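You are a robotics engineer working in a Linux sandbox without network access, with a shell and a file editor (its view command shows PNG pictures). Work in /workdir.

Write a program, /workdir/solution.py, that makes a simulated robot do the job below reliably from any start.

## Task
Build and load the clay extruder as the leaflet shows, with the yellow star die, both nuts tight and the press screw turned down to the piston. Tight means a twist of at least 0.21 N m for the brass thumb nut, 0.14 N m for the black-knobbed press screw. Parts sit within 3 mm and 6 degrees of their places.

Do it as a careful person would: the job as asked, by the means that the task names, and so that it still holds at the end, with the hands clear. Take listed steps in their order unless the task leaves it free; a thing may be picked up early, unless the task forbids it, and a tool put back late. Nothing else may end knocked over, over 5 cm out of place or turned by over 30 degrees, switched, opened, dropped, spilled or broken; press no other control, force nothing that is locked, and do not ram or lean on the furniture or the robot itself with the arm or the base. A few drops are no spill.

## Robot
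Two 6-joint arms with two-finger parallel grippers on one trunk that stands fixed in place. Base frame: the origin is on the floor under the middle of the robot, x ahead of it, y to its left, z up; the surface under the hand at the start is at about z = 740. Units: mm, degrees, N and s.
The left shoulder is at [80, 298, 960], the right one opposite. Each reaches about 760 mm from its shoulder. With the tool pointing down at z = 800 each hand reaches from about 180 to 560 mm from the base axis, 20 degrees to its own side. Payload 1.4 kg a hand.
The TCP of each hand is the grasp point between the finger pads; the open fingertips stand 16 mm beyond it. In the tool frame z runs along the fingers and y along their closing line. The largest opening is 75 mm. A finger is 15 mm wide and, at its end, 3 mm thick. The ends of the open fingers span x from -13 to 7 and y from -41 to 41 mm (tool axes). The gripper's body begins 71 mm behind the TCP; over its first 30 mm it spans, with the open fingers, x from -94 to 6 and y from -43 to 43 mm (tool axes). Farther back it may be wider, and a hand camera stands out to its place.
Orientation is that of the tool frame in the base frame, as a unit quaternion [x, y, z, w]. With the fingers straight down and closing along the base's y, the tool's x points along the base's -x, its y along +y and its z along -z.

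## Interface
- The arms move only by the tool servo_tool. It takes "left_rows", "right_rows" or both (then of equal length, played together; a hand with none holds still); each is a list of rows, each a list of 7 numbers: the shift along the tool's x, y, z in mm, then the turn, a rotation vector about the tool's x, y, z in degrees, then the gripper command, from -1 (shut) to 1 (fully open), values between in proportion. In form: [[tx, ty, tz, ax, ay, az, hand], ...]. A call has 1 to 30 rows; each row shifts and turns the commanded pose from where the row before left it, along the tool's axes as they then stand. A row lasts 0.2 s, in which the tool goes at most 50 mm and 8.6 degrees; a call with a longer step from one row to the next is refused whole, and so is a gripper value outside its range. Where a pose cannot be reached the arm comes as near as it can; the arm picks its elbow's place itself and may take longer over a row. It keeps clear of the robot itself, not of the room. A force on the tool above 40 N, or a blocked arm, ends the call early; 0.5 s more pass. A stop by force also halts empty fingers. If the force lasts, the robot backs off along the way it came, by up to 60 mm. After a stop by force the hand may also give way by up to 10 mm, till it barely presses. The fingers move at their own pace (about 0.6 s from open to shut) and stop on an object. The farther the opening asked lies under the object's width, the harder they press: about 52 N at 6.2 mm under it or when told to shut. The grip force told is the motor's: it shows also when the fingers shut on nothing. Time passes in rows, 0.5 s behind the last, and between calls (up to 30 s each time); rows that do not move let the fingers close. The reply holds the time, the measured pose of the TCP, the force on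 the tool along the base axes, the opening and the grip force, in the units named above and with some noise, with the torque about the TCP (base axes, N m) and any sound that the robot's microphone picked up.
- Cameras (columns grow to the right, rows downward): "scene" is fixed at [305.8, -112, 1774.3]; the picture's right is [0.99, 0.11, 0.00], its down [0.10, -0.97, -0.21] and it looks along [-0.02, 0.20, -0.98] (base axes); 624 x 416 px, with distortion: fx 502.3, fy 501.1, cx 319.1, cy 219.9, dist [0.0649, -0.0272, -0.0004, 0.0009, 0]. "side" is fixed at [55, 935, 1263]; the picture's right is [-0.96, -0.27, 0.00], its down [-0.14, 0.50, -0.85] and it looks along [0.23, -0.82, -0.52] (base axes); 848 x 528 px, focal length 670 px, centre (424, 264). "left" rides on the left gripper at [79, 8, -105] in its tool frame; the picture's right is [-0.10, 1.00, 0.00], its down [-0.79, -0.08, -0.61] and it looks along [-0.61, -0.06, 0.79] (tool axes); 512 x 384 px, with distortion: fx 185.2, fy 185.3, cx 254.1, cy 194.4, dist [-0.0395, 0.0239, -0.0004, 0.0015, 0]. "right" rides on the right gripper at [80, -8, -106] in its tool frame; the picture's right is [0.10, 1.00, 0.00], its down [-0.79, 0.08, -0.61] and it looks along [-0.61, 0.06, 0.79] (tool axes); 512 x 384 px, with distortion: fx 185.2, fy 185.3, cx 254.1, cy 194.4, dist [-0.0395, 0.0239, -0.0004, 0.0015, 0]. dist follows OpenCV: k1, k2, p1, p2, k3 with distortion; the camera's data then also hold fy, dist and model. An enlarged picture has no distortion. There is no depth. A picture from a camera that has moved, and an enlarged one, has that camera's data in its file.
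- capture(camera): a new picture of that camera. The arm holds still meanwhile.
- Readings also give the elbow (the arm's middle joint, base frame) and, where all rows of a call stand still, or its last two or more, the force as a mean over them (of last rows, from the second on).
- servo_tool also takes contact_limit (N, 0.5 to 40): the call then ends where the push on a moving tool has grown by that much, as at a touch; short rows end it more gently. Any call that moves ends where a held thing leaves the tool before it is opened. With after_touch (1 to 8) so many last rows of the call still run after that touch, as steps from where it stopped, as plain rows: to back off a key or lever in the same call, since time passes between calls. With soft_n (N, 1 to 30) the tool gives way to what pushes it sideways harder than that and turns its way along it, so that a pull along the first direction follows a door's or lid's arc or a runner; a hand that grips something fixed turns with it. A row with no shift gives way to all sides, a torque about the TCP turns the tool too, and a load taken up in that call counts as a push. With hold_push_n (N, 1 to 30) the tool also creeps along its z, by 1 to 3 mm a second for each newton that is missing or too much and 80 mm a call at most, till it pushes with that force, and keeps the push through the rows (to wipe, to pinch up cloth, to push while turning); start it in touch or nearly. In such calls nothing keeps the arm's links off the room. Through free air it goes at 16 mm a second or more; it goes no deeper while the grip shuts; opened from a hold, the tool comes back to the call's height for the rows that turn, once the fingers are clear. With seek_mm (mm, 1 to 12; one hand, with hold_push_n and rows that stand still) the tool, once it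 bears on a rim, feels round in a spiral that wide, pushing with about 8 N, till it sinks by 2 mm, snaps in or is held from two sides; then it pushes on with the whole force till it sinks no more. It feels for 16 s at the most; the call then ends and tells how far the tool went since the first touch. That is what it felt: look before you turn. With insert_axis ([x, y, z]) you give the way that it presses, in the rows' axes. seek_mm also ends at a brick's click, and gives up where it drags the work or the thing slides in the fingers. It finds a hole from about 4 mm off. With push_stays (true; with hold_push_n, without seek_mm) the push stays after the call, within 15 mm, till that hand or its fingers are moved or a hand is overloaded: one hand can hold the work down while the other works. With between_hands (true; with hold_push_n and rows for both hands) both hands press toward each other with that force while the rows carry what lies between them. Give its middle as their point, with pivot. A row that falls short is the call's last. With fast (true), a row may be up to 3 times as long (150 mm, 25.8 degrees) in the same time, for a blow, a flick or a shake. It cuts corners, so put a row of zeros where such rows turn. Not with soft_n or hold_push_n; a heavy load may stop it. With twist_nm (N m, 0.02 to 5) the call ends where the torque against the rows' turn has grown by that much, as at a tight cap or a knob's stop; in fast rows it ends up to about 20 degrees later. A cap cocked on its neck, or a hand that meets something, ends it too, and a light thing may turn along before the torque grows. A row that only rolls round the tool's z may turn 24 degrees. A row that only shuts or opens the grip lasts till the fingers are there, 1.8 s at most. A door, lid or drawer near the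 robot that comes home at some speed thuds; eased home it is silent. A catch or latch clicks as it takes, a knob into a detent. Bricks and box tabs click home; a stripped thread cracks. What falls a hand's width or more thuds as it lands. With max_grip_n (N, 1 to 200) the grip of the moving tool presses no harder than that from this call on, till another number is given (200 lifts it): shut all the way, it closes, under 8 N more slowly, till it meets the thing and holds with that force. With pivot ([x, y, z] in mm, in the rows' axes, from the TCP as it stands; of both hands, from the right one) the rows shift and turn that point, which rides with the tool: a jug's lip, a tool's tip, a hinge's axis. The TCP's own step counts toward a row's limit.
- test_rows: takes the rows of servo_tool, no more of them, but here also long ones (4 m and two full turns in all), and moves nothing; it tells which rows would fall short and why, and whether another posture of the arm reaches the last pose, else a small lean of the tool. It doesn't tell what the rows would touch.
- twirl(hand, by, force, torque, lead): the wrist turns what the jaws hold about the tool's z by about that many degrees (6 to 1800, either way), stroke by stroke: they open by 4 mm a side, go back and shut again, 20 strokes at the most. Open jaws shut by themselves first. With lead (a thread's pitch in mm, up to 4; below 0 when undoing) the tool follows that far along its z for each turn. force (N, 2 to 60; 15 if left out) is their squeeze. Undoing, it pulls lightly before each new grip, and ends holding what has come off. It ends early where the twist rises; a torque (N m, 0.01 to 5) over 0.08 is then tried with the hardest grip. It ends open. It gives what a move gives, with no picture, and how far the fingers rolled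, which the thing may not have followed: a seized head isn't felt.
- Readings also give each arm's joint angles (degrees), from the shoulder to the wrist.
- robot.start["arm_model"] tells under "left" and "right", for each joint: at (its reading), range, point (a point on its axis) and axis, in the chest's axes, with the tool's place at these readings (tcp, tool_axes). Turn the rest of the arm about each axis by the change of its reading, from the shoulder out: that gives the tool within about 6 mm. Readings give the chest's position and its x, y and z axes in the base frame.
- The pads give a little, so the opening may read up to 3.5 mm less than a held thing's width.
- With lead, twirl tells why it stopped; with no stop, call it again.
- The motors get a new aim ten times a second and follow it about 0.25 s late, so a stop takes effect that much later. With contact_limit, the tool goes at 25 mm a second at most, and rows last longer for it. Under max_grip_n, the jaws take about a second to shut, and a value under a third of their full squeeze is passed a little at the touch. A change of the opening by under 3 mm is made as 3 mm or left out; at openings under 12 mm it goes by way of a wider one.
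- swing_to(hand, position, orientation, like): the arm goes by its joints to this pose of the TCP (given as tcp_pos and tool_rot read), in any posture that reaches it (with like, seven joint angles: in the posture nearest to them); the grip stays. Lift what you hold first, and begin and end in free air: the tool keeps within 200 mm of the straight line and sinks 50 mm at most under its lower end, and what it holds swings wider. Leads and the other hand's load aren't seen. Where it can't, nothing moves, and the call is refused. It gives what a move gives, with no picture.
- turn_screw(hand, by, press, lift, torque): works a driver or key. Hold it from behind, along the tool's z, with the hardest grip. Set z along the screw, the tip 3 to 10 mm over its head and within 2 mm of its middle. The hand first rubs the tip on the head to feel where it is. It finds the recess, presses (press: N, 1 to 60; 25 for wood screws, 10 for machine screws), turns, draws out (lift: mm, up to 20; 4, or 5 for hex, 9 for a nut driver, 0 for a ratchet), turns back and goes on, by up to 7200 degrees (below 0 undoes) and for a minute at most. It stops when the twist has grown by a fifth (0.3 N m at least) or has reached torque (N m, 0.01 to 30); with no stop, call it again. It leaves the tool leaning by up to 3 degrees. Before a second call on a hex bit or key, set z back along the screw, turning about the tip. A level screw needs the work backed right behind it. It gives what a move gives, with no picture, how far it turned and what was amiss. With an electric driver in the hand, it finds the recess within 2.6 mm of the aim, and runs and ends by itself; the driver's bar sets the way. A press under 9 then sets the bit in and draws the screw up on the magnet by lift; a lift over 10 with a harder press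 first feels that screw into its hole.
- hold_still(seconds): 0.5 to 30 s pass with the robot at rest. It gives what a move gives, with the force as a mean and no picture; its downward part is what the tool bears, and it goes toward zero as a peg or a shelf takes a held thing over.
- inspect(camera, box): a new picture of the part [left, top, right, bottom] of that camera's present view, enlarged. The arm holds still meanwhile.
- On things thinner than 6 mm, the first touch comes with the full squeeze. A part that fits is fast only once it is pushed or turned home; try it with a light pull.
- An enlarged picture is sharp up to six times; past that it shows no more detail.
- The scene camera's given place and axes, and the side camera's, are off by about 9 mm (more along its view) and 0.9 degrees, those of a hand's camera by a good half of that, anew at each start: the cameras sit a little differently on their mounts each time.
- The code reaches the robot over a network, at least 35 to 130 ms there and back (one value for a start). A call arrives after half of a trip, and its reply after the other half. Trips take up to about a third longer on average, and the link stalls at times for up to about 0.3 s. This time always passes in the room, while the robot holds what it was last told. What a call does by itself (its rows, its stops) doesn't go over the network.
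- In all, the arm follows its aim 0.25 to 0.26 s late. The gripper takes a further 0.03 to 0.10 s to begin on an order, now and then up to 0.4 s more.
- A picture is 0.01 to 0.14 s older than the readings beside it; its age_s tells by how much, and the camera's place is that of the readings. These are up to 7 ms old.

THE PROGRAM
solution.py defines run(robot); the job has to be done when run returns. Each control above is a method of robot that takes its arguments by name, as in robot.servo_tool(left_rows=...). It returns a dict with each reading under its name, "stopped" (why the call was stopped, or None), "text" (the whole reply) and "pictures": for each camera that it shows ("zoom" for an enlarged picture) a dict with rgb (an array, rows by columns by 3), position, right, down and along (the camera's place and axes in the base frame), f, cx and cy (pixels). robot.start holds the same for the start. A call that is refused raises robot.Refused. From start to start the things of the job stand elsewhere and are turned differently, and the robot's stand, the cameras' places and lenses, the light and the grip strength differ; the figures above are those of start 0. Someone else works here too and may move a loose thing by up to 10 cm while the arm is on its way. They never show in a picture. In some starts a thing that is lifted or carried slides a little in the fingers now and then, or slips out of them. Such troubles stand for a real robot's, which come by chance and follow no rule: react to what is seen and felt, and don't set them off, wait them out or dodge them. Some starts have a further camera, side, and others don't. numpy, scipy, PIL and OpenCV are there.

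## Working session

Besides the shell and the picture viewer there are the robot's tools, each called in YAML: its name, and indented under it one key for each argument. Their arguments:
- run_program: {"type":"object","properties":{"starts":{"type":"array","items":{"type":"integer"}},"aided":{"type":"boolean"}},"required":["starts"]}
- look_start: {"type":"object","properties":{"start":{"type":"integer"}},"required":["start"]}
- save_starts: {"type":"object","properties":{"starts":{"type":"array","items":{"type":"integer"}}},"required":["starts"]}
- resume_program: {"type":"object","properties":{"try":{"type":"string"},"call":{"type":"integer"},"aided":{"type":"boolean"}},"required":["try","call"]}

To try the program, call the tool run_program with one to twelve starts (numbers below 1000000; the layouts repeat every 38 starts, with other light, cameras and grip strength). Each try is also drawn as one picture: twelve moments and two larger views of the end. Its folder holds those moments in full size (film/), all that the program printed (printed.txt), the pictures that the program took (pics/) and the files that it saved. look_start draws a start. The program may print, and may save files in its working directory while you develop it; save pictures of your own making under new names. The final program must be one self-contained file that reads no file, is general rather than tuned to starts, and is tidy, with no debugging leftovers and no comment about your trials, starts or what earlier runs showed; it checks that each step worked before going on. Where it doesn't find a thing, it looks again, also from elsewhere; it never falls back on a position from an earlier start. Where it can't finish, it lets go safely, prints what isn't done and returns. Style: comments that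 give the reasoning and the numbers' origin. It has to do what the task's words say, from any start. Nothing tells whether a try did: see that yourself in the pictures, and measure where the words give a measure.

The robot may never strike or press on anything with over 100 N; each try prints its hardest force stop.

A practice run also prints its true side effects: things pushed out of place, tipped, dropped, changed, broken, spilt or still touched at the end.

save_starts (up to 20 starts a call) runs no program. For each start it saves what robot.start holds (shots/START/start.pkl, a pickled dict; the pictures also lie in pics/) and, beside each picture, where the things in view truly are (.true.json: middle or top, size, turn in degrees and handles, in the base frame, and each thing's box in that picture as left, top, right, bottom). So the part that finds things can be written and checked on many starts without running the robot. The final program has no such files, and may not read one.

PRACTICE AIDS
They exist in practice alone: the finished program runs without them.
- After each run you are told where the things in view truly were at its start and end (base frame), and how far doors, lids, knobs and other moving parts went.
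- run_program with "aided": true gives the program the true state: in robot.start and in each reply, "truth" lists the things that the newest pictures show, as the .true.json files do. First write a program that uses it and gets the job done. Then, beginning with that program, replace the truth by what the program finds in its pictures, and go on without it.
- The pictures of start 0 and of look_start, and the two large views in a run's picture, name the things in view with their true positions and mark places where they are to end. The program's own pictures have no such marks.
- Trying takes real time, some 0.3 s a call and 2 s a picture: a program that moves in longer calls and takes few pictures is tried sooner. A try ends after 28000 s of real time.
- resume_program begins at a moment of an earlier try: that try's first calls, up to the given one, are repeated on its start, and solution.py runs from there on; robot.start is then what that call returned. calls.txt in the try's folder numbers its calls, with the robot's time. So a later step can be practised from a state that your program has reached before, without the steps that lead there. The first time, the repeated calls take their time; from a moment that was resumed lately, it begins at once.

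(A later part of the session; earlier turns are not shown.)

```bash
cd /workdir; cat src/00_head.py src/10_poses.py src/20_shapes.py
```

```text
"""Builds and loads the clay extruder in the leaflet's order.

The scene camera finds the parts roughly. Each hand camera is calibrated on the
stand and its board, and then measures each part before it is gripped, in the
fingers and at its seat, by fitting the part's edges to enlarged pictures.

Lengths are in mm, angles in degrees. Poses are 4 x 4 matrices in the stand's
frame unless said otherwise: its origin lies on the board under the middle of
the stand, z points up and y along the line of the two rods.
"""
from collections import namedtuple
from functools import cached_property, lru_cache
from itertools import product

import cv2
import numpy as np
from scipy.spatial.transform import Rotation


# ---------------------------------------------------------------------- poses

def pose(axes=np.eye(3), at=(0, 0, 0)):
    T = np.eye(4)
    T[:3, :3], T[:3, 3] = axes, at
    return T


def shift(x=0, y=0, z=0):
    return pose(at=(x, y, z))


def turn(i, j, degrees):
    """The turn that takes axis i toward axis j."""
    T = np.eye(4)
    T[i, i] = T[j, j] = np.cos(np.radians(degrees))
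    T[j, i] = np.sin(np.radians(degrees))
    T[i, j] = -T[j, i]
    return T


def Rx(degrees):
    return turn(1, 2, degrees)


def Ry(degrees):
    return turn(2, 0, degrees)


def Rz(degrees):
    return turn(0, 1, degrees)


def inv(T):
    return pose(T[:3, :3].T, -T[:3, :3].T @ T[:3, 3])


def apply(T, points):
    return np.asarray(points, float) @ T[:3, :3].T + T[:3, 3]


def twist(x):
    """The pose, or stack of poses, for a shift and a rotation vector."""
    x = np.asarray(x, float)
    T = np.zeros(x.shape[:-1] + (4, 4))
    T[..., :3, :3] = Rotation.from_rotvec(x[..., 3:], degrees=True).as_matrix()
    T[..., :3, 3], T[..., 3, 3] = x[..., :3], 1
    return T


def untwist(T):
    return np.r_[T[:3, 3], Rotation.from_matrix(T[:3, :3]).as_rotvec(degrees=True)]


def adjoint(T):
    """Carries a small twist from T's own frame into its parent's frame."""
    A = np.zeros((6, 6))
    A[:3, :3] = A[3:, 3:] = T[:3, :3]
    A[:3, 3:] = np.radians(np.cross(np.eye(3), T[:3, 3])) @ T[:3, :3]
    return A


def carried(cov, T):
    return adjoint(T) @ cov @ adjoint(T).T


def spread(*sigmas):
    """The covariance of a twist: six sigmas, or one each for shift and turn."""
    return np.diag(np.square(np.repeat(sigmas, 6 // len(sigmas)), dtype=float))


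def norm(v):
    return np.linalg.norm(v, axis=-1)


def lean(T):
    """How far T's z axis is from pointing straight up."""
    return np.degrees(np.arccos(np.clip(T[2, 2], -1, 1)))


def heading(T):
    return np.degrees(np.arctan2(T[1, 0] - T[0, 1], T[0, 0] + T[1, 1]))


# --------------------------------------------------------------------- shapes

class Box:
    def __init__(self, half_x, half_y, bottom, top, x=0, y=0):
        self.low = np.array([x - half_x, y - half_y, bottom], float)
        self.high = np.array([x + half_x, y + half_y, top], float)

    def span(self, start, way):
        """How far along each ray the solid begins and ends."""
        a, b = (self.low - start) / way, (self.high - start) / way
        return np.minimum(a, b).max(1), np.maximum(a, b).min(1)

    def distance(self, points):
        d = np.maximum(self.low - points, points - self.high)
        return norm(np.maximum(d, 0)) + np.minimum(d.max(1), 0)


class Cylinder(Box):
    def __init__(self, radius, bottom, top, x=0, y=0):
        super().__init__(radius, radius, bottom, top, x, y)
        self.radius, self.axis = radius, np.array([x, y], float)

    def span(self, start, way):
        off, flat = start[:, :2] - self.axis, way[:, :2]
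        a, b = (flat ** 2).sum(1), (off * flat).sum(1)
        root = np.sqrt(np.maximum(b * b - a * ((off ** 2).sum(1) - self.radius ** 2), 0))
        low, high = ((z[2] - start[:, 2]) / way[:, 2] for z in (self.low, self.high))
        return (np.maximum((-b - root) / a, np.minimum(low, high)),
                np.minimum((-b + root) / a, np.maximum(low, high)))

    def distance(self, points):
        out = np.hypot(*(points[:, :2] - self.axis).T) - self.radius
        up = np.maximum(self.low[2] - points[:, 2], points[:, 2] - self.high[2])
        return np.hypot(np.maximum(out, 0), np.maximum(up, 0)) + np.minimum(np.maximum(out, up), 0)


class Shape:
    """Solids, which block the view and the hand, and the edges that a picture shows.

    An edge point is a row of place, direction and weight; the weight is lower
    for edges that shadows and reflections often spoil.
    """

    def __init__(self, *solids, holes=()):
        self.solids, self.holes = solids, holes
        self.fixed, self.walls, self.rims = np.zeros((0, 7)), [], []
        self.low = np.min([s.low for s in solids], 0)
        self.high = np.max([s.high for s in solids], 0)
        self.corners = np.array(np.meshgrid(*zip(self.low, self.high))).reshape(3, 8).T
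        self.middle, self.reach = (self.low + self.high) / 2, norm(self.high - self.low) / 2

    def curve(self, points, ways, weight=1):
        rows = np.c_[points, ways / norm(ways)[:, None], np.full(len(points), weight)]
        self.fixed = np.vstack([self.fixed, rows])
        return self

    def line(self, a, b, weight=1):
        way = np.subtract(b, a)
        n = int(np.clip(norm(way) / 4, 3, 30))
        return self.curve(a + np.outer((np.arange(n) + .5) / n, way), np.tile(way, (n, 1)), weight)

    def rectangle(self, half_x, half_y, z, x=0, y=0, weight=1):
        ends = [(x + half_x * i, y + half_y * j, z) for i, j in ((1, 1), (-1, 1), (-1, -1), (1, -1))]
        for k in range(4):
            self.line(ends[k], ends[k - 1], weight)
        return self

    def circle(self, radius, z, x=0, y=0, weight=1):
        a = np.linspace(0, 2 * np.pi, 48 if radius > 12 else 24, endpoint=False)
        points = np.c_[x + radius * np.cos(a), y + radius * np.sin(a), z + 0 * a]
        return self.curve(points, np.c_[-np.sin(a), np.cos(a), 0 * a], weight)

    def wall(self, radius, bottom, top, x=0, y=0, weight=1):
        """A round wall, whose two outlines depend on where it is seen from."""
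        n = int(np.clip((top - bottom) / 3, 3, 20))
        self.walls.append((x, y, radius, bottom + (top - bottom) * (np.arange(n) + .5) / n, weight))
        return self

    def rim(self, points, face):
        """A closed edge of a black thing, which shows well only where it is the outline.
        Face is 1 if the flat side next to it looks up, and -1 if down."""
        ways = np.roll(points, -1, 0) - np.roll(points, 1, 0)
        self.rims.append((slice(len(self.fixed), len(self.fixed) + len(points)), face))
        return self.curve(points, ways)

    def edges(self, eye):
        rows = [self.fixed.copy()]
        for span, face in self.rims:
            rim = rows[0][span]
            toward = eye - rim[:, :3]
            rim[:, 6] *= np.where((toward * rim[:, :3])[:, :2].sum(1) * face * toward[:, 2] < 0, 1, .1)
        for x, y, radius, heights, weight in self.walls:
            toward = np.arctan2(eye[1] - y, eye[0] - x)
            aside = np.arccos(min(radius / (np.hypot(eye[0] - x, eye[1] - y) + 1e-9), 1))
            for a in (toward + aside, toward - aside) if aside > .5 else ():
                row = [x + radius * np.cos(a), y + radius * np.sin(a), 0, 0, 0, 1, weight]
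                rows.append(row + np.outer(heights, np.eye(7)[2]))
        return np.vstack(rows)

    def hides(self, points, eye):
        """Which points lie behind more than a graze of the solids."""
        length = norm(eye - points)
        way = (eye - points) / length[:, None] + 1e-9
        inside = np.zeros(len(points))
        for solid in self.solids:
            a, b = solid.span(points, way)
            a, b = np.maximum(a, 0), np.minimum(b, length)
            inside += np.maximum(b - a, 0)
            for hole in self.holes:
                c, d = hole.span(points, way)
                inside -= np.maximum(np.minimum(d, b) - np.maximum(c, a), 0)
        return inside > 1.5

    def distance(self, points):
        return np.min([solid.distance(points) for solid in self.solids], 0)

    @cached_property
    def skin(self):
        """Points all over the outside, to test it against other things."""
        points = [self.fixed[:, :3]]
        for x, y, radius, heights, _ in self.walls:
            a, z = (g.ravel() for g in np.meshgrid(np.arange(12) * np.pi / 6, heights[::2]))
            points.append(np.c_[x + radius * np.cos(a), y + radius * np.sin(a), z])
        return np.vstack(points)


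class Thing:
    """A shape at a place."""

    def __init__(self, shape, place=np.eye(4)):
        self.shape, self.place = shape, place

    @property
    def middle(self):
        return apply(self.place, self.shape.middle)

    def surround(self, margin):
        corners = self.shape.corners
        return apply(self.place, corners + margin * np.sign(corners - self.shape.middle))

    def distance(self, points):
        return self.shape.distance(apply(inv(self.place), points))


# All sizes below were measured by fitting these models to enlarged pictures.
TABLE = -12                     # the board is 12 thick
BOARD = Box(150, 380, TABLE, 0, x=-45)
BLOCK = Box(30, 30, 0, 30, x=45, y=-200)
RODS, ROD_TOP, ROD_NECK = (57, -57), 151.1, 134.3     # a rod is thinner above its neck


def stand_shape():
    posts = [Cylinder(r, z0, z1, y=y) for y in RODS for r, z0, z1 in ((8.9, 12, 42), (3.8, 42, 151))]
    s = Shape(Box(48, 85, 0, 12), *posts)
    s.rectangle(48, 85, 12).rectangle(48, 85, 0, weight=.3).rectangle(26, 26, 12, weight=.5)
    for y in RODS:
        s.circle(9, 42, y=y).wall(9, 17, 42, y=y, weight=.3)
        s.wall(3.9, 42, 137, y=y).wall(3.9, 137, 149, y=y).circle(3.05, ROD_TOP, y=y, weight=.5)
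    return s


def bench_shape():
    """The board with its wooden block, and the stand where it is at the start."""
    stand = stand_shape()
    s = Shape(BLOCK, *stand.solids)
    s.fixed, s.walls = stand.fixed, stand.walls
    s.rectangle(150, 380, 0, x=-45, weight=.7)
    return s.rectangle(30, 30, 30, 45, -200, weight=.5).circle(6.45, 30, 45, -200)


def tile_shape():
    s = Shape(Box(24.9, 24.9, .9, 11.1), Box(24.1, 24.1, 0, 12))      # its edges are rounded
    for half, z in ((24.1, 0), (24.9, .9), (24.9, 11.1), (24.1, 12)):
        s.rectangle(half, half, z, weight=.7)
    return s


def holder_shape():
    s = Shape(Box(72, 29, 0, 12), holes=(Cylinder(23.7, 8, 12), Cylinder(15, 0, 8)))
    s.rectangle(72, 29, 12).rectangle(72, 29, 0, weight=.4)
    s.circle(23.7, 12).circle(23.7, 8, weight=.4).circle(15, 8).circle(15, 0, weight=.4)
    for x in RODS:
        s.circle(4.7, 12, x).circle(4.7, 0, x)
    return s


def puck_shape(radius, height, inset, rise):
    """A cylinder whose rims are chamfered by inset and rise."""
    s = Shape(Cylinder(radius, rise, height - rise), Cylinder(radius - inset, 0, rise),
              Cylinder(radius - inset, height - rise, height))
    for face, rim in ((0, rise), (height, height - rise)):
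        s.circle(radius - inset, face, weight=.7).circle(radius, rim, weight=.7)
    return s.wall(radius, rise, height - rise)


def barrel_shape():
    s = Shape(Cylinder(27.5, 0, 60), holes=(Cylinder(20, 9, 60), Cylinder(23.7, 0, 9)))
    s.circle(27.5, 60).circle(20, 60).wall(27.5, 9, 60).circle(27.8, 8.1).circle(27.8, 2.1)
    return s.circle(27.5, 0, weight=.4).circle(23.7, 0)


def spacer_shape():
    s = Shape(Cylinder(7.8, 0, 74)).wall(7.8, 0, 74)
    return s.circle(7.8, 74).circle(4.3, 74).circle(7.8, 0).circle(4.3, 0)


def yoke_shape():
    s = Shape(Box(72, 18, 0, 10), Cylinder(12.7, 10, 15))
    s.rectangle(72, 18, 10).rectangle(72, 18, 0, weight=.4)
    s.circle(12.7, 15).circle(12.7, 10, weight=.5).circle(6.3, 15).circle(6.3, 0)
    for x in RODS:
        s.circle(4.55, 10, x).circle(4.55, 0, x)
    return s


def nut_shape():
    s = Shape(Cylinder(14.5, 5, 15), Cylinder(7.5, 0, 5)).wall(14.5, 5, 15).wall(7.5, 0, 5)
    s.circle(14.5, 15).circle(14.5, 5, weight=.6).circle(4.25, 15)
    return s.circle(7.5, 0).circle(7.5, 5).circle(4.7, 0)


def screw_shape():
    s = Shape(Cylinder(20.5, 57.7, 72), Cylinder(5, 0, 53), Cylinder(11, 53, 57.7))
    s.wall(5.4, 2, 52).circle(3.7, 0, weight=.3).circle(9, 53.2, weight=.3).wall(22.3, 57.7, 69.5)
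    a = np.arange(60) * np.pi / 30
    out, along = np.c_[np.cos(a), np.sin(a), 0 * a], np.c_[-np.sin(a), np.cos(a), 0 * a]
    for z in 3.3 + 4 * np.arange(12):       # the thread's crests
        s.curve(5.5 * out[::6] + (0, 0, z), along[::6], .7)
    for z, radius, face in ((72, 18.7, 1), (69.5, 21.7, 1), (57.7, 21.7, -1)):      # the six-lobed knob
        s.rim((radius + 1.3 * np.cos(6 * a))[:, None] * out + (0, 0, z), face)
    return s


STAND, BENCH = stand_shape(), bench_shape()
GROUND = Thing(Shape(BOARD, Box(900, 900, TABLE - 50, TABLE)))
# The leaflet is an A3 card that leans back by 30 degrees; its origin is the middle of its foot.
LEAFLET = Shape(Box(152, 210, -6, 0, x=152)).rectangle(152, 210, 0, x=152)
LEAFLET_LEAN = Ry(-60.3)
# The slab that the arms stand on, in the robot's base frame.
PLATFORM = Shape(Box(121, 435, 790, 862, x=40))
```

```bash
cd /workdir; cat src/30_vision.py src/45_hand.py
```

```text
# --------------------------------------------------------------- edge fitting

Fit = namedtuple("Fit", "pose cov score count")


class View:
    """One picture and its lens."""

    def __init__(self, picture):
        self.rgb = np.ascontiguousarray(np.asarray(picture["rgb"])[..., :3])
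        self.size = np.array(self.rgb.shape[1::-1])
        self.f = float(picture["f"])
        self.centre = np.array([picture["cx"], picture["cy"]]) - .5   # pixel middles are whole here
        # The root evens out the contrast between dark and bright regions.
        self.tone = np.sqrt(cv2.GaussianBlur(self.rgb.astype(np.float32), (0, 0), .8) + 10)
        self.maps = {}

    def project(self, points):
        return points[..., :2] / np.maximum(points[..., 2:], 1) * self.f + self.centre

    def shows(self, pixels):
        inside = (pixels > 2) & (pixels < self.size - 3)
        return inside[..., 0] & inside[..., 1]

    def sample(self, image, pixels):
        flat = pixels.reshape(len(pixels), -1, 2).astype(np.float32)
        values = cv2.remap(image, flat, None, cv2.INTER_LINEAR, borderMode=cv2.BORDER_REPLICATE)
        return values.reshape(*pixels.shape[:-1], -1)

    def edge_maps(self, blur):
        """For eight directions, how clear an edge runs near each pixel (0 to 1)."""
        if blur not in self.maps:
            image = cv2.GaussianBlur(self.tone, (0, 0), blur / 2)
            gx, gy = (cv2.Sobel(image, cv2.CV_32F, *d) / 4 for d in ((1, 0), (0, 1)))
            xx, xy, yy = (cv2.transform(g, np.ones((1, 3))) for g in (gx * gx, gx * gy, gy * gy))
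            maps = []
            for a in np.arange(8) * np.pi / 4:
                excess = (xx - yy) * float(np.cos(a)) + xy * float(2 * np.sin(a))
                clear = np.maximum(excess, 0)
                clear /= clear + (xx + yy - excess) / 2 + 1 / blur
                maps.append(cv2.GaussianBlur(clear, (0, 0), blur * .7))
            self.maps[blur] = np.array(maps)
        return self.maps[blur]

    def rate(self, poses, edges, blur):
        """How well the edges meet those of the picture, for each of many poses."""
        axes = poses[:, :3, :3].transpose(0, 2, 1)
        points = edges[:, :3] @ axes + poses[:, None, :3, 3]
        pixels = self.project(points)
        ways = self.project(points + .1 * edges[:, 3:6] @ axes) - pixels
        across = np.round(np.arctan2(ways[..., 0], -ways[..., 1]) * 8 / np.pi).astype(int) % 8
        at = np.clip(np.round(pixels).astype(int), 0, self.size - 1)
        values = np.where(self.shows(pixels), self.edge_maps(blur)[across, at[..., 1], at[..., 0]], .1)
        return values @ edges[:, 6] / edges[:, 6].sum()

    def steps(self, T, edges, reach):
        """The steps of colour across each edge point: their offsets (px), how clear
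        they are, and how the point's own offset changes with a twist of T."""
        points, ways = apply(T, edges[:, :3]), edges[:, 3:6] @ T[:3, :3].T
        pixels = self.project(points)
        along = self.project(points + .1 * ways) - pixels
        along /= norm(along)[:, None] + 1e-12
        across = np.c_[-along[:, 1], along[:, 0]]
        offsets = np.arange(-reach - 1., reach + 2)
        grid = (pixels[:, None, None] + offsets[:, None, None] * across[:, None, None]
                + np.array([-1.5, 0, 1.5])[:, None] * along[:, None, None])
        colours = self.sample(self.tone, grid).mean(2)
        slope = norm(colours[:, 2:] - colours[:, :-2])
        before, here, after = slope[:, :-2], slope[:, 1:-1], slope[:, 2:]
        peak = (here >= before) & (here > after)
        between = peak * (before - after) / np.minimum(2 * (before - 2 * here + after), -1e-6)
        depth = points[:, 2:]
        pull = self.f / depth * np.c_[across, -(across * points[:, :2] / depth).sum(1)] @ T[:3, :3]
        jacobian = np.c_[pull, np.radians(np.cross(edges[:, :3], pull))]
        return offsets[2:-2] + between, peak * here ** 2 / (here ** 2 + 1), jacobian


class Sight:
    """Pictures from one place of a camera, and the things that may stand in the way.

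    Poses of shapes are in the camera's frame in visible, search and fit.
    """

    def __init__(self, views, camera, doubt, hiders):
        self.views, self.camera, self.doubt, self.hiders = views, camera, doubt, hiders

    def visible(self, shape, T, but=None):
        edges = shape.edges(inv(T)[:3, 3])
        points = apply(T, edges[:, :3])
        keep = (points[:, 2] > 20) & np.any([v.shows(v.project(points)) for v in self.views], 0)
        world = inv(self.camera)
        others = [(h.shape, world @ h.place) for h in self.hiders if h is not but]
        for other, at in [(shape, T)] + others:
            rays = points[keep] / norm(points[keep])[:, None]
            if (norm(np.cross(rays, apply(at, other.middle))) < other.reach).any():
                local = inv(at)
                keep[keep] = ~other.hides(apply(local, points[keep]), local[:3, 3])
        return edges[keep]

    def search(self, shape, guess, cov, but=None, tries=1500):
        """The merit and pose of the best of many random poses about the guess, narrowed down in rounds."""
        view, random = self.views[0], np.random.default_rng(0)
        edges = self.visible(shape, guess, but)
        edges = random.permutation(edges[view.shows(view.project(apply(guess, edges[:, :3])))])[:140]
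        if len(edges) < 8:
            return 0, guess
        root = np.linalg.cholesky(cov)
        draws = np.vstack([np.zeros(6), random.normal(size=(tries, 6))])
        for blur, scatter in ((5, .3), (3, .15), (2, .07), (2, 0)):
            merit = view.rate(guess @ twist(draws @ root.T), edges, blur) - .002 * norm(draws) ** 2
            best = draws[np.argsort(-merit)[:tries // 50]]
            draws = np.repeat(best, 25, 0)
            draws = np.vstack([best, draws + scatter * random.normal(size=draws.shape)])
        return merit.max(), guess @ twist(root @ best[0])

    def fit(self, shape, guess, cov, start=None, but=None, widths=(4, 2.5, 1.5, 1, 1)):
        """Draws the shape's edges onto the nearest steps of colour, ever more choosily.

        The score is the share of the edge points that end on a clear step.
        """
        T, prior = guess if start is None else start, np.linalg.inv(cov)
        for width in widths:
            edges = self.visible(shape, T, but)
            shown = [edges[v.shows(v.project(apply(T, edges[:, :3])))] for v in self.views]
            weight = np.vstack(shown)[:, 6]
            if len(weight) < 8:
                return Fit(guess, cov, 0, 0)
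            found = [v.steps(T, e, int(3 * width + 2)) for v, e in zip(self.views, shown) if len(e)]
            offsets, clear, jacobian = (np.vstack(part) for part in zip(*found))
            gone, step = untwist(inv(guess) @ T), np.zeros(6)
            for _ in range(4):
                miss = offsets - (jacobian @ step)[:, None]
                share = clear * np.exp(-.5 * (miss / width) ** 2)
                total = share.sum(1)
                trust = weight * total / (total + .25) / (2 * width) ** 2
                information = jacobian.T @ (jacobian * trust[:, None]) + prior
                pull = jacobian.T @ (trust * (share * miss).sum(1) / (total + 1e-9))
                step += np.linalg.solve(information, pull - prior @ (gone + step))
            T = T @ twist(step)
        return Fit(T, np.linalg.inv(information), weight @ share.max(1) / weight.sum(), weight.sum())

    def find(self, shape, guess, cov, but=None, wide=False):
        """Fits a shape in the stand's frame; cov is the doubt about the guess in its own axes.

        Blur makes a thing look some tenths of a mm too large or small, so that part
        of its seeming distance is taken for an illusion and removed again.
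        """
        guess = inv(self.camera) @ guess
        cov = cov + carried(self.doubt, inv(guess))
        ray = np.r_[shape.middle - inv(guess)[:3, 3], 0, 0, 0] * .35 / shape.reach
        loose = cov + np.outer(ray, ray)
        fits = [self.fit(shape, guess, loose, guess, but)]
        if wide:
            start = self.search(shape, guess, loose, but)[1]
            fits += [self.fit(shape, guess, loose, start, but, widths) for widths in ((4, 2.5, 1.5, 1), (1.5, 1, 1))]
        best = max(fits, key=lambda found: found.score)
        moved = cov @ np.linalg.solve(loose, untwist(inv(guess) @ best.pose))
        return best._replace(pose=self.camera @ guess @ twist(moved))

    def find_camera(self, wide=False):
        """Fits the bench, before anything is touched, and so tells where the camera truly is."""
        found = self.find(BENCH, np.eye(4), spread(.01, .001), wide=wide)
        camera = inv(found.pose) @ self.camera
        return found._replace(pose=camera, cov=carried(found.cov, inv(camera)))


def camera_place(picture):
    """Where the robot believes the camera to be, in its base frame."""
    axes = np.array([picture["right"], picture["down"], picture["along"]], float).T
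    return pose(Rotation.from_matrix(axes).as_matrix(), picture["position"])


def zoom(robot, name, points=None, margin=1.15):
    """A picture without distortion of these points (camera's frame), or of the whole view."""
    lens = robot.start["pictures"][name]
    size = np.array(np.shape(lens["rgb"])[1::-1])
    low, high = np.zeros(2), size
    if points is not None:
        pixels = points[:, :2] / np.maximum(points[:, 2:], 20) * lens["f"] + [lens["cx"], lens["cy"]]
        low, high = np.clip(pixels.min(0), 0, size), np.clip(pixels.max(0), 0, size)
        half = size / 2 * np.clip(margin * ((high - low) / size).max(), 1 / 6, 1)
        middle = np.clip((low + high) / 2, half, size - half)
        low, high = middle - half, middle + half
    box = [int(round(v)) for v in (*low, *high)]
    return View(robot.inspect(camera=name, box=box)["pictures"]["zoom"])


# ------------------------------------------------------------ the hand's bulk

# A finger is a wedge, measured in pictures (tool axes): at each z, its back edge's x and its thickness.
FINGER_Z = (-67, -60, -52, -48, -38, -20, 1, 15.7)
FINGER_BACK = (-97, -97, -97, -80, -60, -40, -20, -6.5)
FINGER_THICK = (25, 25, 22, 21, 17.5, 11, 7, 3)
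FINGER_FRONT = 6.3


@lru_cache
def finger_shape(width):
    """Both fingers as stacks of boxes, a little too large, for what they hide."""
    boxes = []
    for z0, z1 in ((-60, -40), (-40, -20), (-20, -2), (-2, 8), (8, 17.5)):
        back, thick = np.interp(z0, FINGER_Z, FINGER_BACK) - 1, np.interp(z0, FINGER_Z, FINGER_THICK) + 2
        front = FINGER_FRONT + 1.5
        boxes += [Box((front - back) / 2, thick / 2, z0, z1, (front + back) / 2, y * (width + thick - 2) / 2)
                  for y in (-1, 1)]
    return Shape(*boxes)


def ball_grid(xs, ys, zs, radius):
    points = np.array(np.meshgrid(xs, ys, zs)).reshape(3, -1).T
    return np.c_[points, np.full(len(points), radius)]


@lru_cache
def hand_balls(width):
    """The hand as balls (x, y, z, radius) in the tool's frame; the fingers' are mere points."""
    balls = []
    for z in np.linspace(FINGER_Z[0], FINGER_Z[-1], 21):
        back, thick = np.interp(z, FINGER_Z, FINGER_BACK), np.interp(z, FINGER_Z, FINGER_THICK)
        xs = np.linspace(back, FINGER_FRONT, int((FINGER_FRONT - back) / 6) + 2)
        for side in (-1, 1):
            balls.append(ball_grid(xs, side * (width / 2 + thick), z, 0))
            balls.append(ball_grid(xs[[0, -1]], side * (width / 2 + thick * np.array([0, .33, .67])), z, 0))
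            balls.append(ball_grid(xs[1:-1:2], side * width / 2, z, 0))
    balls += [ball_grid(np.linspace(-87, 1, 10), np.linspace(-35, 35, 8), (-68, -78), 8),   # body
              ball_grid(-44, 0, np.linspace(-95, -185, 7), 31),                             # motor
              ball_grid(-80, (-12, 12), (-90, -105), 14),                                   # its plug
              ball_grid(np.linspace(-10, 75, 10), (-4, 4), -121, 8),                        # stalk
              ball_grid(88, (-8, 8), -116, 28)]                                             # camera
    return np.vstack(balls)


def arm_balls(frames, width):
    """The hand, the wrist's motors and the forearm as balls, for the arm's true frames."""
    hand = hand_balls(round(width))
    wrist = [apply(frames[4], (68, 0, 0)), *np.linspace(frames[2, :3, 3], frames[3, :3, 3], 5),
             frames[4, :3, 3]]
    return np.vstack([np.c_[apply(frames[6], hand[:, :3]), hand[:, 3]], np.c_[wrist, np.full(7, 45)]])


def clearance(balls, things, enough=30):
    """The least gap between the balls and the things, counted up to enough."""
    points, radii = balls[:, :3], balls[:, 3]
    least = enough
    for thing in things:
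        corners = apply(thing.place, thing.shape.corners)
        outside = np.maximum(corners.min(0) - points, points - corners.max(0))
        near = np.maximum(np.maximum(outside[:, 0], outside[:, 1]), outside[:, 2]) - radii < least
        if near.any():
            least = min(least, (thing.distance(points[near]) - radii[near]).min())
    return least
```

```bash
cd /workdir; cat src/40_arm.py
```

```text
# ------------------------------------------------------------------- the arms

# The links' lengths and the joints' ranges are those of robot.start["arm_model"].
SHOULDERS = {"left": shift(60, 300, 960), "right": shift(60, -300, 960)}
UPPER, FORE, WRIST, HAND = 264, (245, 0, 60), 74, (-44, 0, -166.3)
LOWEST = np.array([-140, -88, -66, -178, -88, -118.])   # the elbow is straight at -76
HIGHEST = np.array([140, 118, 85, -2, 88, 118.])
DOWN = Ry(180)
PADS = (0, 0, 10)       # the middle of the finger pads, in the tool's frame


def links(q):
    """The frames of the six joints and of the tool, from the shoulder's frame."""
    frames = [Rz(q[0])]
    for step in (shift(20) @ Ry(q[1]), shift(z=UPPER) @ Ry(q[2]), shift(*FORE) @ Ry(q[3]),
                 shift(z=-WRIST) @ Rx(q[4]), Rz(q[5]), shift(*HAND) @ DOWN):
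        frames.append(frames[-1] @ step)
    return np.array(frames)


def joint_axes(frames):
    return frames[np.arange(6), :3, [2, 1, 1, 1, 0, 2]]


def jacobian_at(frames, T):
    """The twist of T, in its own axes, for a degree of each joint."""
    axes = joint_axes(frames)
    sweep = np.radians(np.cross(axes, T[:3, 3] - frames[:6, :3, 3]))
    return np.c_[sweep @ T[:3, :3], axes @ T[:3, :3]].T


def joints_for(T):
    """The joint angles for a tool pose or a stack of them; not a number beyond reach."""
    axes = T[..., :3, :3] @ DOWN[:3, :3]
    wrist = T[..., :3, 3] - axes @ HAND
    swing = np.arctan2(wrist[..., 1], wrist[..., 0])
    c, s = np.cos(swing)[..., None], np.sin(swing)[..., None]
    out, side = c * axes[..., 0, :] + s * axes[..., 1, :], c * axes[..., 1, :] - s * axes[..., 0, :]
    pitch = np.arctan2(out[..., 2], axes[..., 2, 2])
    x = norm(wrist[..., :2]) - 20 + WRIST * np.sin(pitch)
    z = wrist[..., 2] + WRIST * np.cos(pitch)
    fore = norm(FORE)
    cosine = (x * x + z * z - UPPER ** 2 - fore ** 2) / (2 * UPPER * fore)
    bend = np.arccos(np.where(abs(cosine) < 1, cosine, np.nan))
    shoulder = np.arctan2(x, z) - np.arctan2(fore * np.sin(bend), UPPER + fore * cosine)
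    elbow = bend - np.arctan2(FORE[0], FORE[2])
    return np.degrees(np.stack([swing, shoulder, elbow, pitch - shoulder - elbow,
                                -np.arcsin(np.clip(side[..., 2], -1, 1)),
                                np.arctan2(side[..., 0], side[..., 1])], -1))


def room(q):
    """How far the joints are from the nearest end of their ranges; negative beyond reach."""
    return np.nan_to_num(np.minimum(q - LOWEST, HIGHEST - q).min(-1), nan=-99)


def weight_torques(frames):
    """The torques (N m) of the links' weight, from rough masses (kg) of an arm of this size."""
    at, axes = frames[:, :3, 3], joint_axes(frames)
    masses = np.array([1.3, 1, .45, .4, .35, .6])
    places = np.array([(at[1] + at[2]) / 2, (at[2] + at[3]) / 2, at[3], at[4],
                       *apply(frames[6], [(-44, 0, -130), (-35, 0, -75)])])
    borne = np.array([2, 3, 3, 4, 5, 6]) > np.arange(6)[:, None]
    moments = (borne * masses) @ places - (borne @ masses)[:, None] * at[:6]
    return (np.cross(moments, [0, 0, -9.81e-3]) * axes).sum(1)


class Calibration:
    """Where an arm truly is for given readings.

    Five groups of six numbers explain the difference to about 0.3 mm: the joints'
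    zero errors, their sag per N m of weight, their flex per degree that they trail
    the command, and twists of the shoulder and of the camera on its mount.
    """
    USUAL = np.r_[np.zeros(6), 0, .04, 0, .3, .7, 0, .35, .06, .04, .06, .22, .15, np.zeros(12)]
    SIGMA = np.r_[np.full(6, 2.5), .01, .03, .03, .25, .4, .1, .12, .05, .05, .08, .1, .1,
                  15, 15, 15, 1.2, 1.2, 1.2, 6, 6, 8, .6, .6, .6]
    REST = spread(.35, .08)     # what the model leaves unexplained at the camera

    def __init__(self, shoulder, mount):
        self.given_shoulder, self.given_mount = shoulder, mount
        self.values, self.cov = self.USUAL.copy(), np.diag(self.SIGMA ** 2)
        self.records = []
        self.update()

    def update(self):
        self.zero, self.sag, self.flex, at_shoulder, at_mount = self.values.reshape(5, 6)
        self.shoulder = self.given_shoulder @ twist(at_shoulder)
        self.mount = self.given_mount @ twist(at_mount)

    def error(self, q, trail):
        return self.zero + self.sag * weight_torques(links(q)) + self.flex * trail

    def frames(self, q, trail):
        return self.shoulder @ links(q + self.error(q, trail))

    def camera(self, q, trail):
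        """The camera's pose, and its twist for a unit of each value."""
        frames = self.frames(q, trail)
        camera = frames[6] @ self.mount
        joints = jacobian_at(frames, camera)
        return camera, np.hstack([joints, joints * weight_torques(links(q)), joints * trail,
                                  adjoint(inv(camera) @ self.shoulder), np.eye(6)])

    def learn(self, q, trail, camera, information):
        """Adds a measured camera pose and solves again, distrusting those that disagree."""
        information = information @ np.linalg.inv(np.eye(6) + self.REST @ information)
        self.records.append((q, trail, camera, information))
        for attempt in range(3):
            total = np.diag(self.SIGMA ** -2.)
            pull = total @ (self.USUAL - self.values)
            for q, trail, camera, information in self.records:
                model, slopes = self.camera(q, trail)
                miss = untwist(inv(model) @ camera)
                weight = 1 / (1 + (miss @ information @ miss) / 30) if attempt else 1
                total += weight * slopes.T @ information @ slopes
                pull += weight * slopes.T @ information @ miss
            self.cov = np.linalg.inv(total)
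            self.values = self.values + self.cov @ pull
            self.update()


class Arm:
    """One arm, steered by its joint readings so that the true tool gets where it should."""

    # How far (degrees) friction leaves each joint behind its command, as measured in free air.
    FRICTION = np.array([.2, .65, .45, .5, .45, .45])
    STIFFNESS = np.array([80, 80, 80, 10, 10, 10])      # N m a radian, measured under a known weight

    def __init__(self, robot, name):
        self.robot, self.name = robot, name
        self.read(robot.start)
        self.command, self.opening, self.held = self.q.copy(), 75., None
        read_tool = SHOULDERS[name] @ links(self.q)[6]
        mount = inv(read_tool) @ camera_place(robot.start["pictures"][name])
        self.model = Calibration(SHOULDERS[name], mount)
        self.lag = np.array([-self.FRICTION, self.FRICTION])    # after a move down, and up

    def read(self, reply):
        """Blends the joint and tool readings, which are rounded in different ways."""
        self.reply = {key[len(self.name) + 1:]: v for key, v in reply.items() if key.startswith(self.name)}
        j, side = self.reply["joint angles"], 1 if self.name == "left" else -1
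        q = np.array([-side * j[0], j[1], j[3] - 90, j[4] - 90, side * (j[5] - 90), side * j[6]])
        frames = SHOULDERS[self.name] @ links(q)
        tool = pose(Rotation.from_quat(self.reply["tool_rot"]).as_matrix(), self.reply["tcp_pos"])
        noise = np.repeat([.1, .06], 3)
        slopes = jacobian_at(frames, frames[6]) / noise[:, None]
        miss = untwist(inv(frames[6]) @ tool) / noise
        self.q = q + np.linalg.solve(slopes.T @ slopes + np.eye(6) / .04 ** 2, slopes.T @ miss)

    @property
    def width(self):
        return self.reply["grip_width"]

    @property
    def trail(self):
        return self.q - self.command

    @property
    def tool(self):
        return self.model.frames(self.q, self.trail)[6]

    def rough_joints(self, T):
        return joints_for(inv(self.model.shoulder) @ T) - self.model.zero

    def joints(self, T):
        """The readings at which the true tool is at T."""
        q = self.rough_joints(T)
        if room(q) < -3:
            raise Setback("a pose is out of reach")
        return q + self.model.zero - self.model.error(q, self.trail)

    def send(self, commands, **options):
        """Plays one row for each set of joint commands."""
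        grip = float(np.clip(self.opening / 37.5 - 1, -1, 1))
        for first in range(0, len(commands), 30):
            batch = commands[first:first + 30]
            tools = [links(q)[6] for q in (self.command, *batch)]
            rows = [[*map(float, untwist(inv(a) @ b)), grip] for a, b in zip(tools, tools[1:])]
            reply = self.robot.servo_tool(**{self.name + "_rows": rows}, **options)
            self.read(reply)
            self.command = np.array(batch[-1])
            if reply["stopped"]:
                self.command = self.q.copy()
                raise Setback(f"the {self.name} arm was stopped: {reply['stopped']}")

    def bend(self, q, force, at):
        """How far the command must lead for a force at a point given in the tool's frame."""
        frames = self.model.shoulder @ links(q)
        slopes = jacobian_at(frames, pose(at=apply(frames[6], at)))[:3]
        return np.degrees(np.degrees(slopes.T @ force) / 1000 / self.STIFFNESS)

    def lead(self, q, step):
        """The command that ends a step of the joints at q, against friction and the load.

        Every move comes with a tremor of some tenths of a degree. A joint that is to
        stay is commanded to the middle of its friction band, where that can't shift it.
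        """
        share = np.clip(step / .3, -1, 1) * np.where(abs(step) > 1, 1, .85)
        command = q + self.lag.mean(0) + share * (self.lag[1] - self.lag[0]) / 2
        return command + self.bend(q, (0, 0, self.held.kind.weight), self.held.middle) if self.held else command

    def follow(self, waypoints, pace=35, push=0, **options):
        """Goes through the waypoints (readings) at a pace in mm a row, eased in and out."""
        steps = np.diff([self.q, *waypoints], axis=0)
        path = [self.command] + [self.lead(q, step) + self.bend(q, (0, 0, -push), PADS)
                                 for q, step in zip(waypoints, steps)]
        fine = np.vstack([np.linspace(a, b, int(abs(b - a).max() / 2) + 1, endpoint=False)
                          for a, b in zip(path, path[1:])] + [path[-1]])
        tools = [links(q)[6] for q in fine]
        moves = np.array([untwist(inv(a) @ b) for a, b in zip(tools, tools[1:])])
        effort = np.maximum(norm(moves[:, :3]) / pace, norm(moves[:, 3:]) / np.clip(pace / 2, 3, 7))
        done = np.r_[0, np.cumsum(effort + 1e-9)]
        n = int(np.ceil(done[-1] + min(2, 2 * done[-1])))
        speed = np.minimum(np.minimum(np.arange(n), np.arange(n)[::-1]) + 1, 3)
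        at = np.cumsum(speed) / speed.sum() * done[-1]
        self.send(np.transpose([np.interp(at, done, column) for column in fine.T]), **options)

    def go(self, goal, pace=35):
        """One move through free air, from which the joints' present friction is learnt."""
        step = goal - self.q
        self.follow([goal], pace)
        if norm((links(goal) - links(self.q))[6, :3, 3]) > 16:
            raise Setback(f"something is in the {self.name} hand's way")
        short = np.clip(goal - self.q, -1, 1)
        far = abs(step) > 1
        self.lag += short * np.where(far, np.where([step < 0, step > 0], .55, .15), .25)
        band = np.clip((self.lag[1] - self.lag[0]) / 2, .4 * self.FRICTION, 2 * self.FRICTION)
        self.lag = np.clip(self.lag.mean(0), -2, 2) + [-band, band]

    def axes_at(self, T):
        """Level axes at T, with x along the arm's reach, in which direction it is least exact."""
        way = (T - self.model.shoulder)[:2, 3]
        return shift(*T[:3, 3]) @ Rz(np.degrees(np.arctan2(way[1], way[0])))

    def settle(self, T, within, point=np.eye(4), tries=6):
        """Corrects until the point (a pose in the tool's frame) is where T puts it: within
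        so much along the reach, across it and in height, and turned by less than a degree."""
        scale = 1 / np.r_[within, 1.5, 1.5, 1]
        for attempt in range(tries + 1):
            here = self.axes_at(self.tool @ point)
            miss = untwist(inv(here) @ T @ inv(self.tool) @ here) * scale
            if norm(miss) < 1 or attempt == tries:
                break
            goal = self.joints(T)
            if norm(miss / scale) < 6:
                slopes = jacobian_at(self.model.frames(self.q, self.trail), here)
                goal = self.q + fewest_steps(slopes * scale[:, None], miss)
            self.go(goal, pace=12)
        say('    settled', attempt, miss / scale)
        return norm(miss) < 1

    def bear(self, T, force, at, rows=3):
        """Moves in touch with something: to T, pushing with the force at a point of the tool's frame."""
        goal = self.joints(T)
        command = self.lead(goal, goal - self.q) + self.bend(goal, force, at)
        self.send(np.linspace(self.command, command, rows + 1)[1:])

    def twist_on(self, point, step):
        """The clockwise torque (N m) that the hand puts on an upright axis through the point.

        The joints are springs, so their lag tells it more finely than the force reading.
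        """
        slopes = jacobian_at(self.model.frames(self.q, self.trail), pose(at=point))
        slopes[:3] = np.degrees(slopes[:3]) / 1000
        lag = np.radians(self.lead(self.q, step) - self.command)
        compliance = slopes.T / self.STIFFNESS[:, None] / np.radians(.3)
        prior = np.diag(np.array([3, 3, 3, .08, .08, 2]) ** -2.)
        return np.linalg.solve(compliance.T @ compliance + prior, compliance.T @ lag / np.radians(.3))

    def relax(self):
        """Takes away what push is left, so that the hand stays put when it lets go."""
        self.send(np.linspace(self.command, self.q + self.lag.mean(0), 3)[1:])

    def grip(self, opening, **options):
        self.opening = opening
        self.send([self.command], **options)

    def look(self, hiders, *regions):
        """Pictures of the regions: each some points, or None for the whole view."""
        camera, slopes = self.model.camera(self.q, self.trail)
        doubt = 3 * (slopes @ self.model.cov @ slopes.T + self.model.REST)
        views = [zoom(self.robot, self.name, r if r is None else apply(inv(camera), r)) for r in regions]
        return Sight(views, camera, doubt, [*hiders, Thing(finger_shape(round(self.width)), self.tool)])


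def fewest_steps(slopes, miss):
    """Joint steps that remove most of a miss. Each joint that moves stops a little
    off (the sigmas below, in degrees), so only those worth that risk take part."""
    risk = norm(slopes.T * np.array([.08, .2, .25, .2, .12, .15])[:, None]) ** 2
    best, least = np.zeros(6), np.inf
    for subset in range(1, 64):
        used = np.array([subset >> j & 1 for j in range(6)], bool)
        A = slopes[:, used]
        step = np.linalg.solve(A.T @ A + np.diag(risk[used]), A.T @ miss)
        cost = norm(miss - A @ step) ** 2 + risk[used] @ (1 + step ** 2)
        if cost < least and abs(step).min() > .06:
            best, least = np.zeros(6), cost
            best[used] = step
    return best


class Setback(Exception):
    """A step did not go as planned; the job looks again and tries anew."""
```

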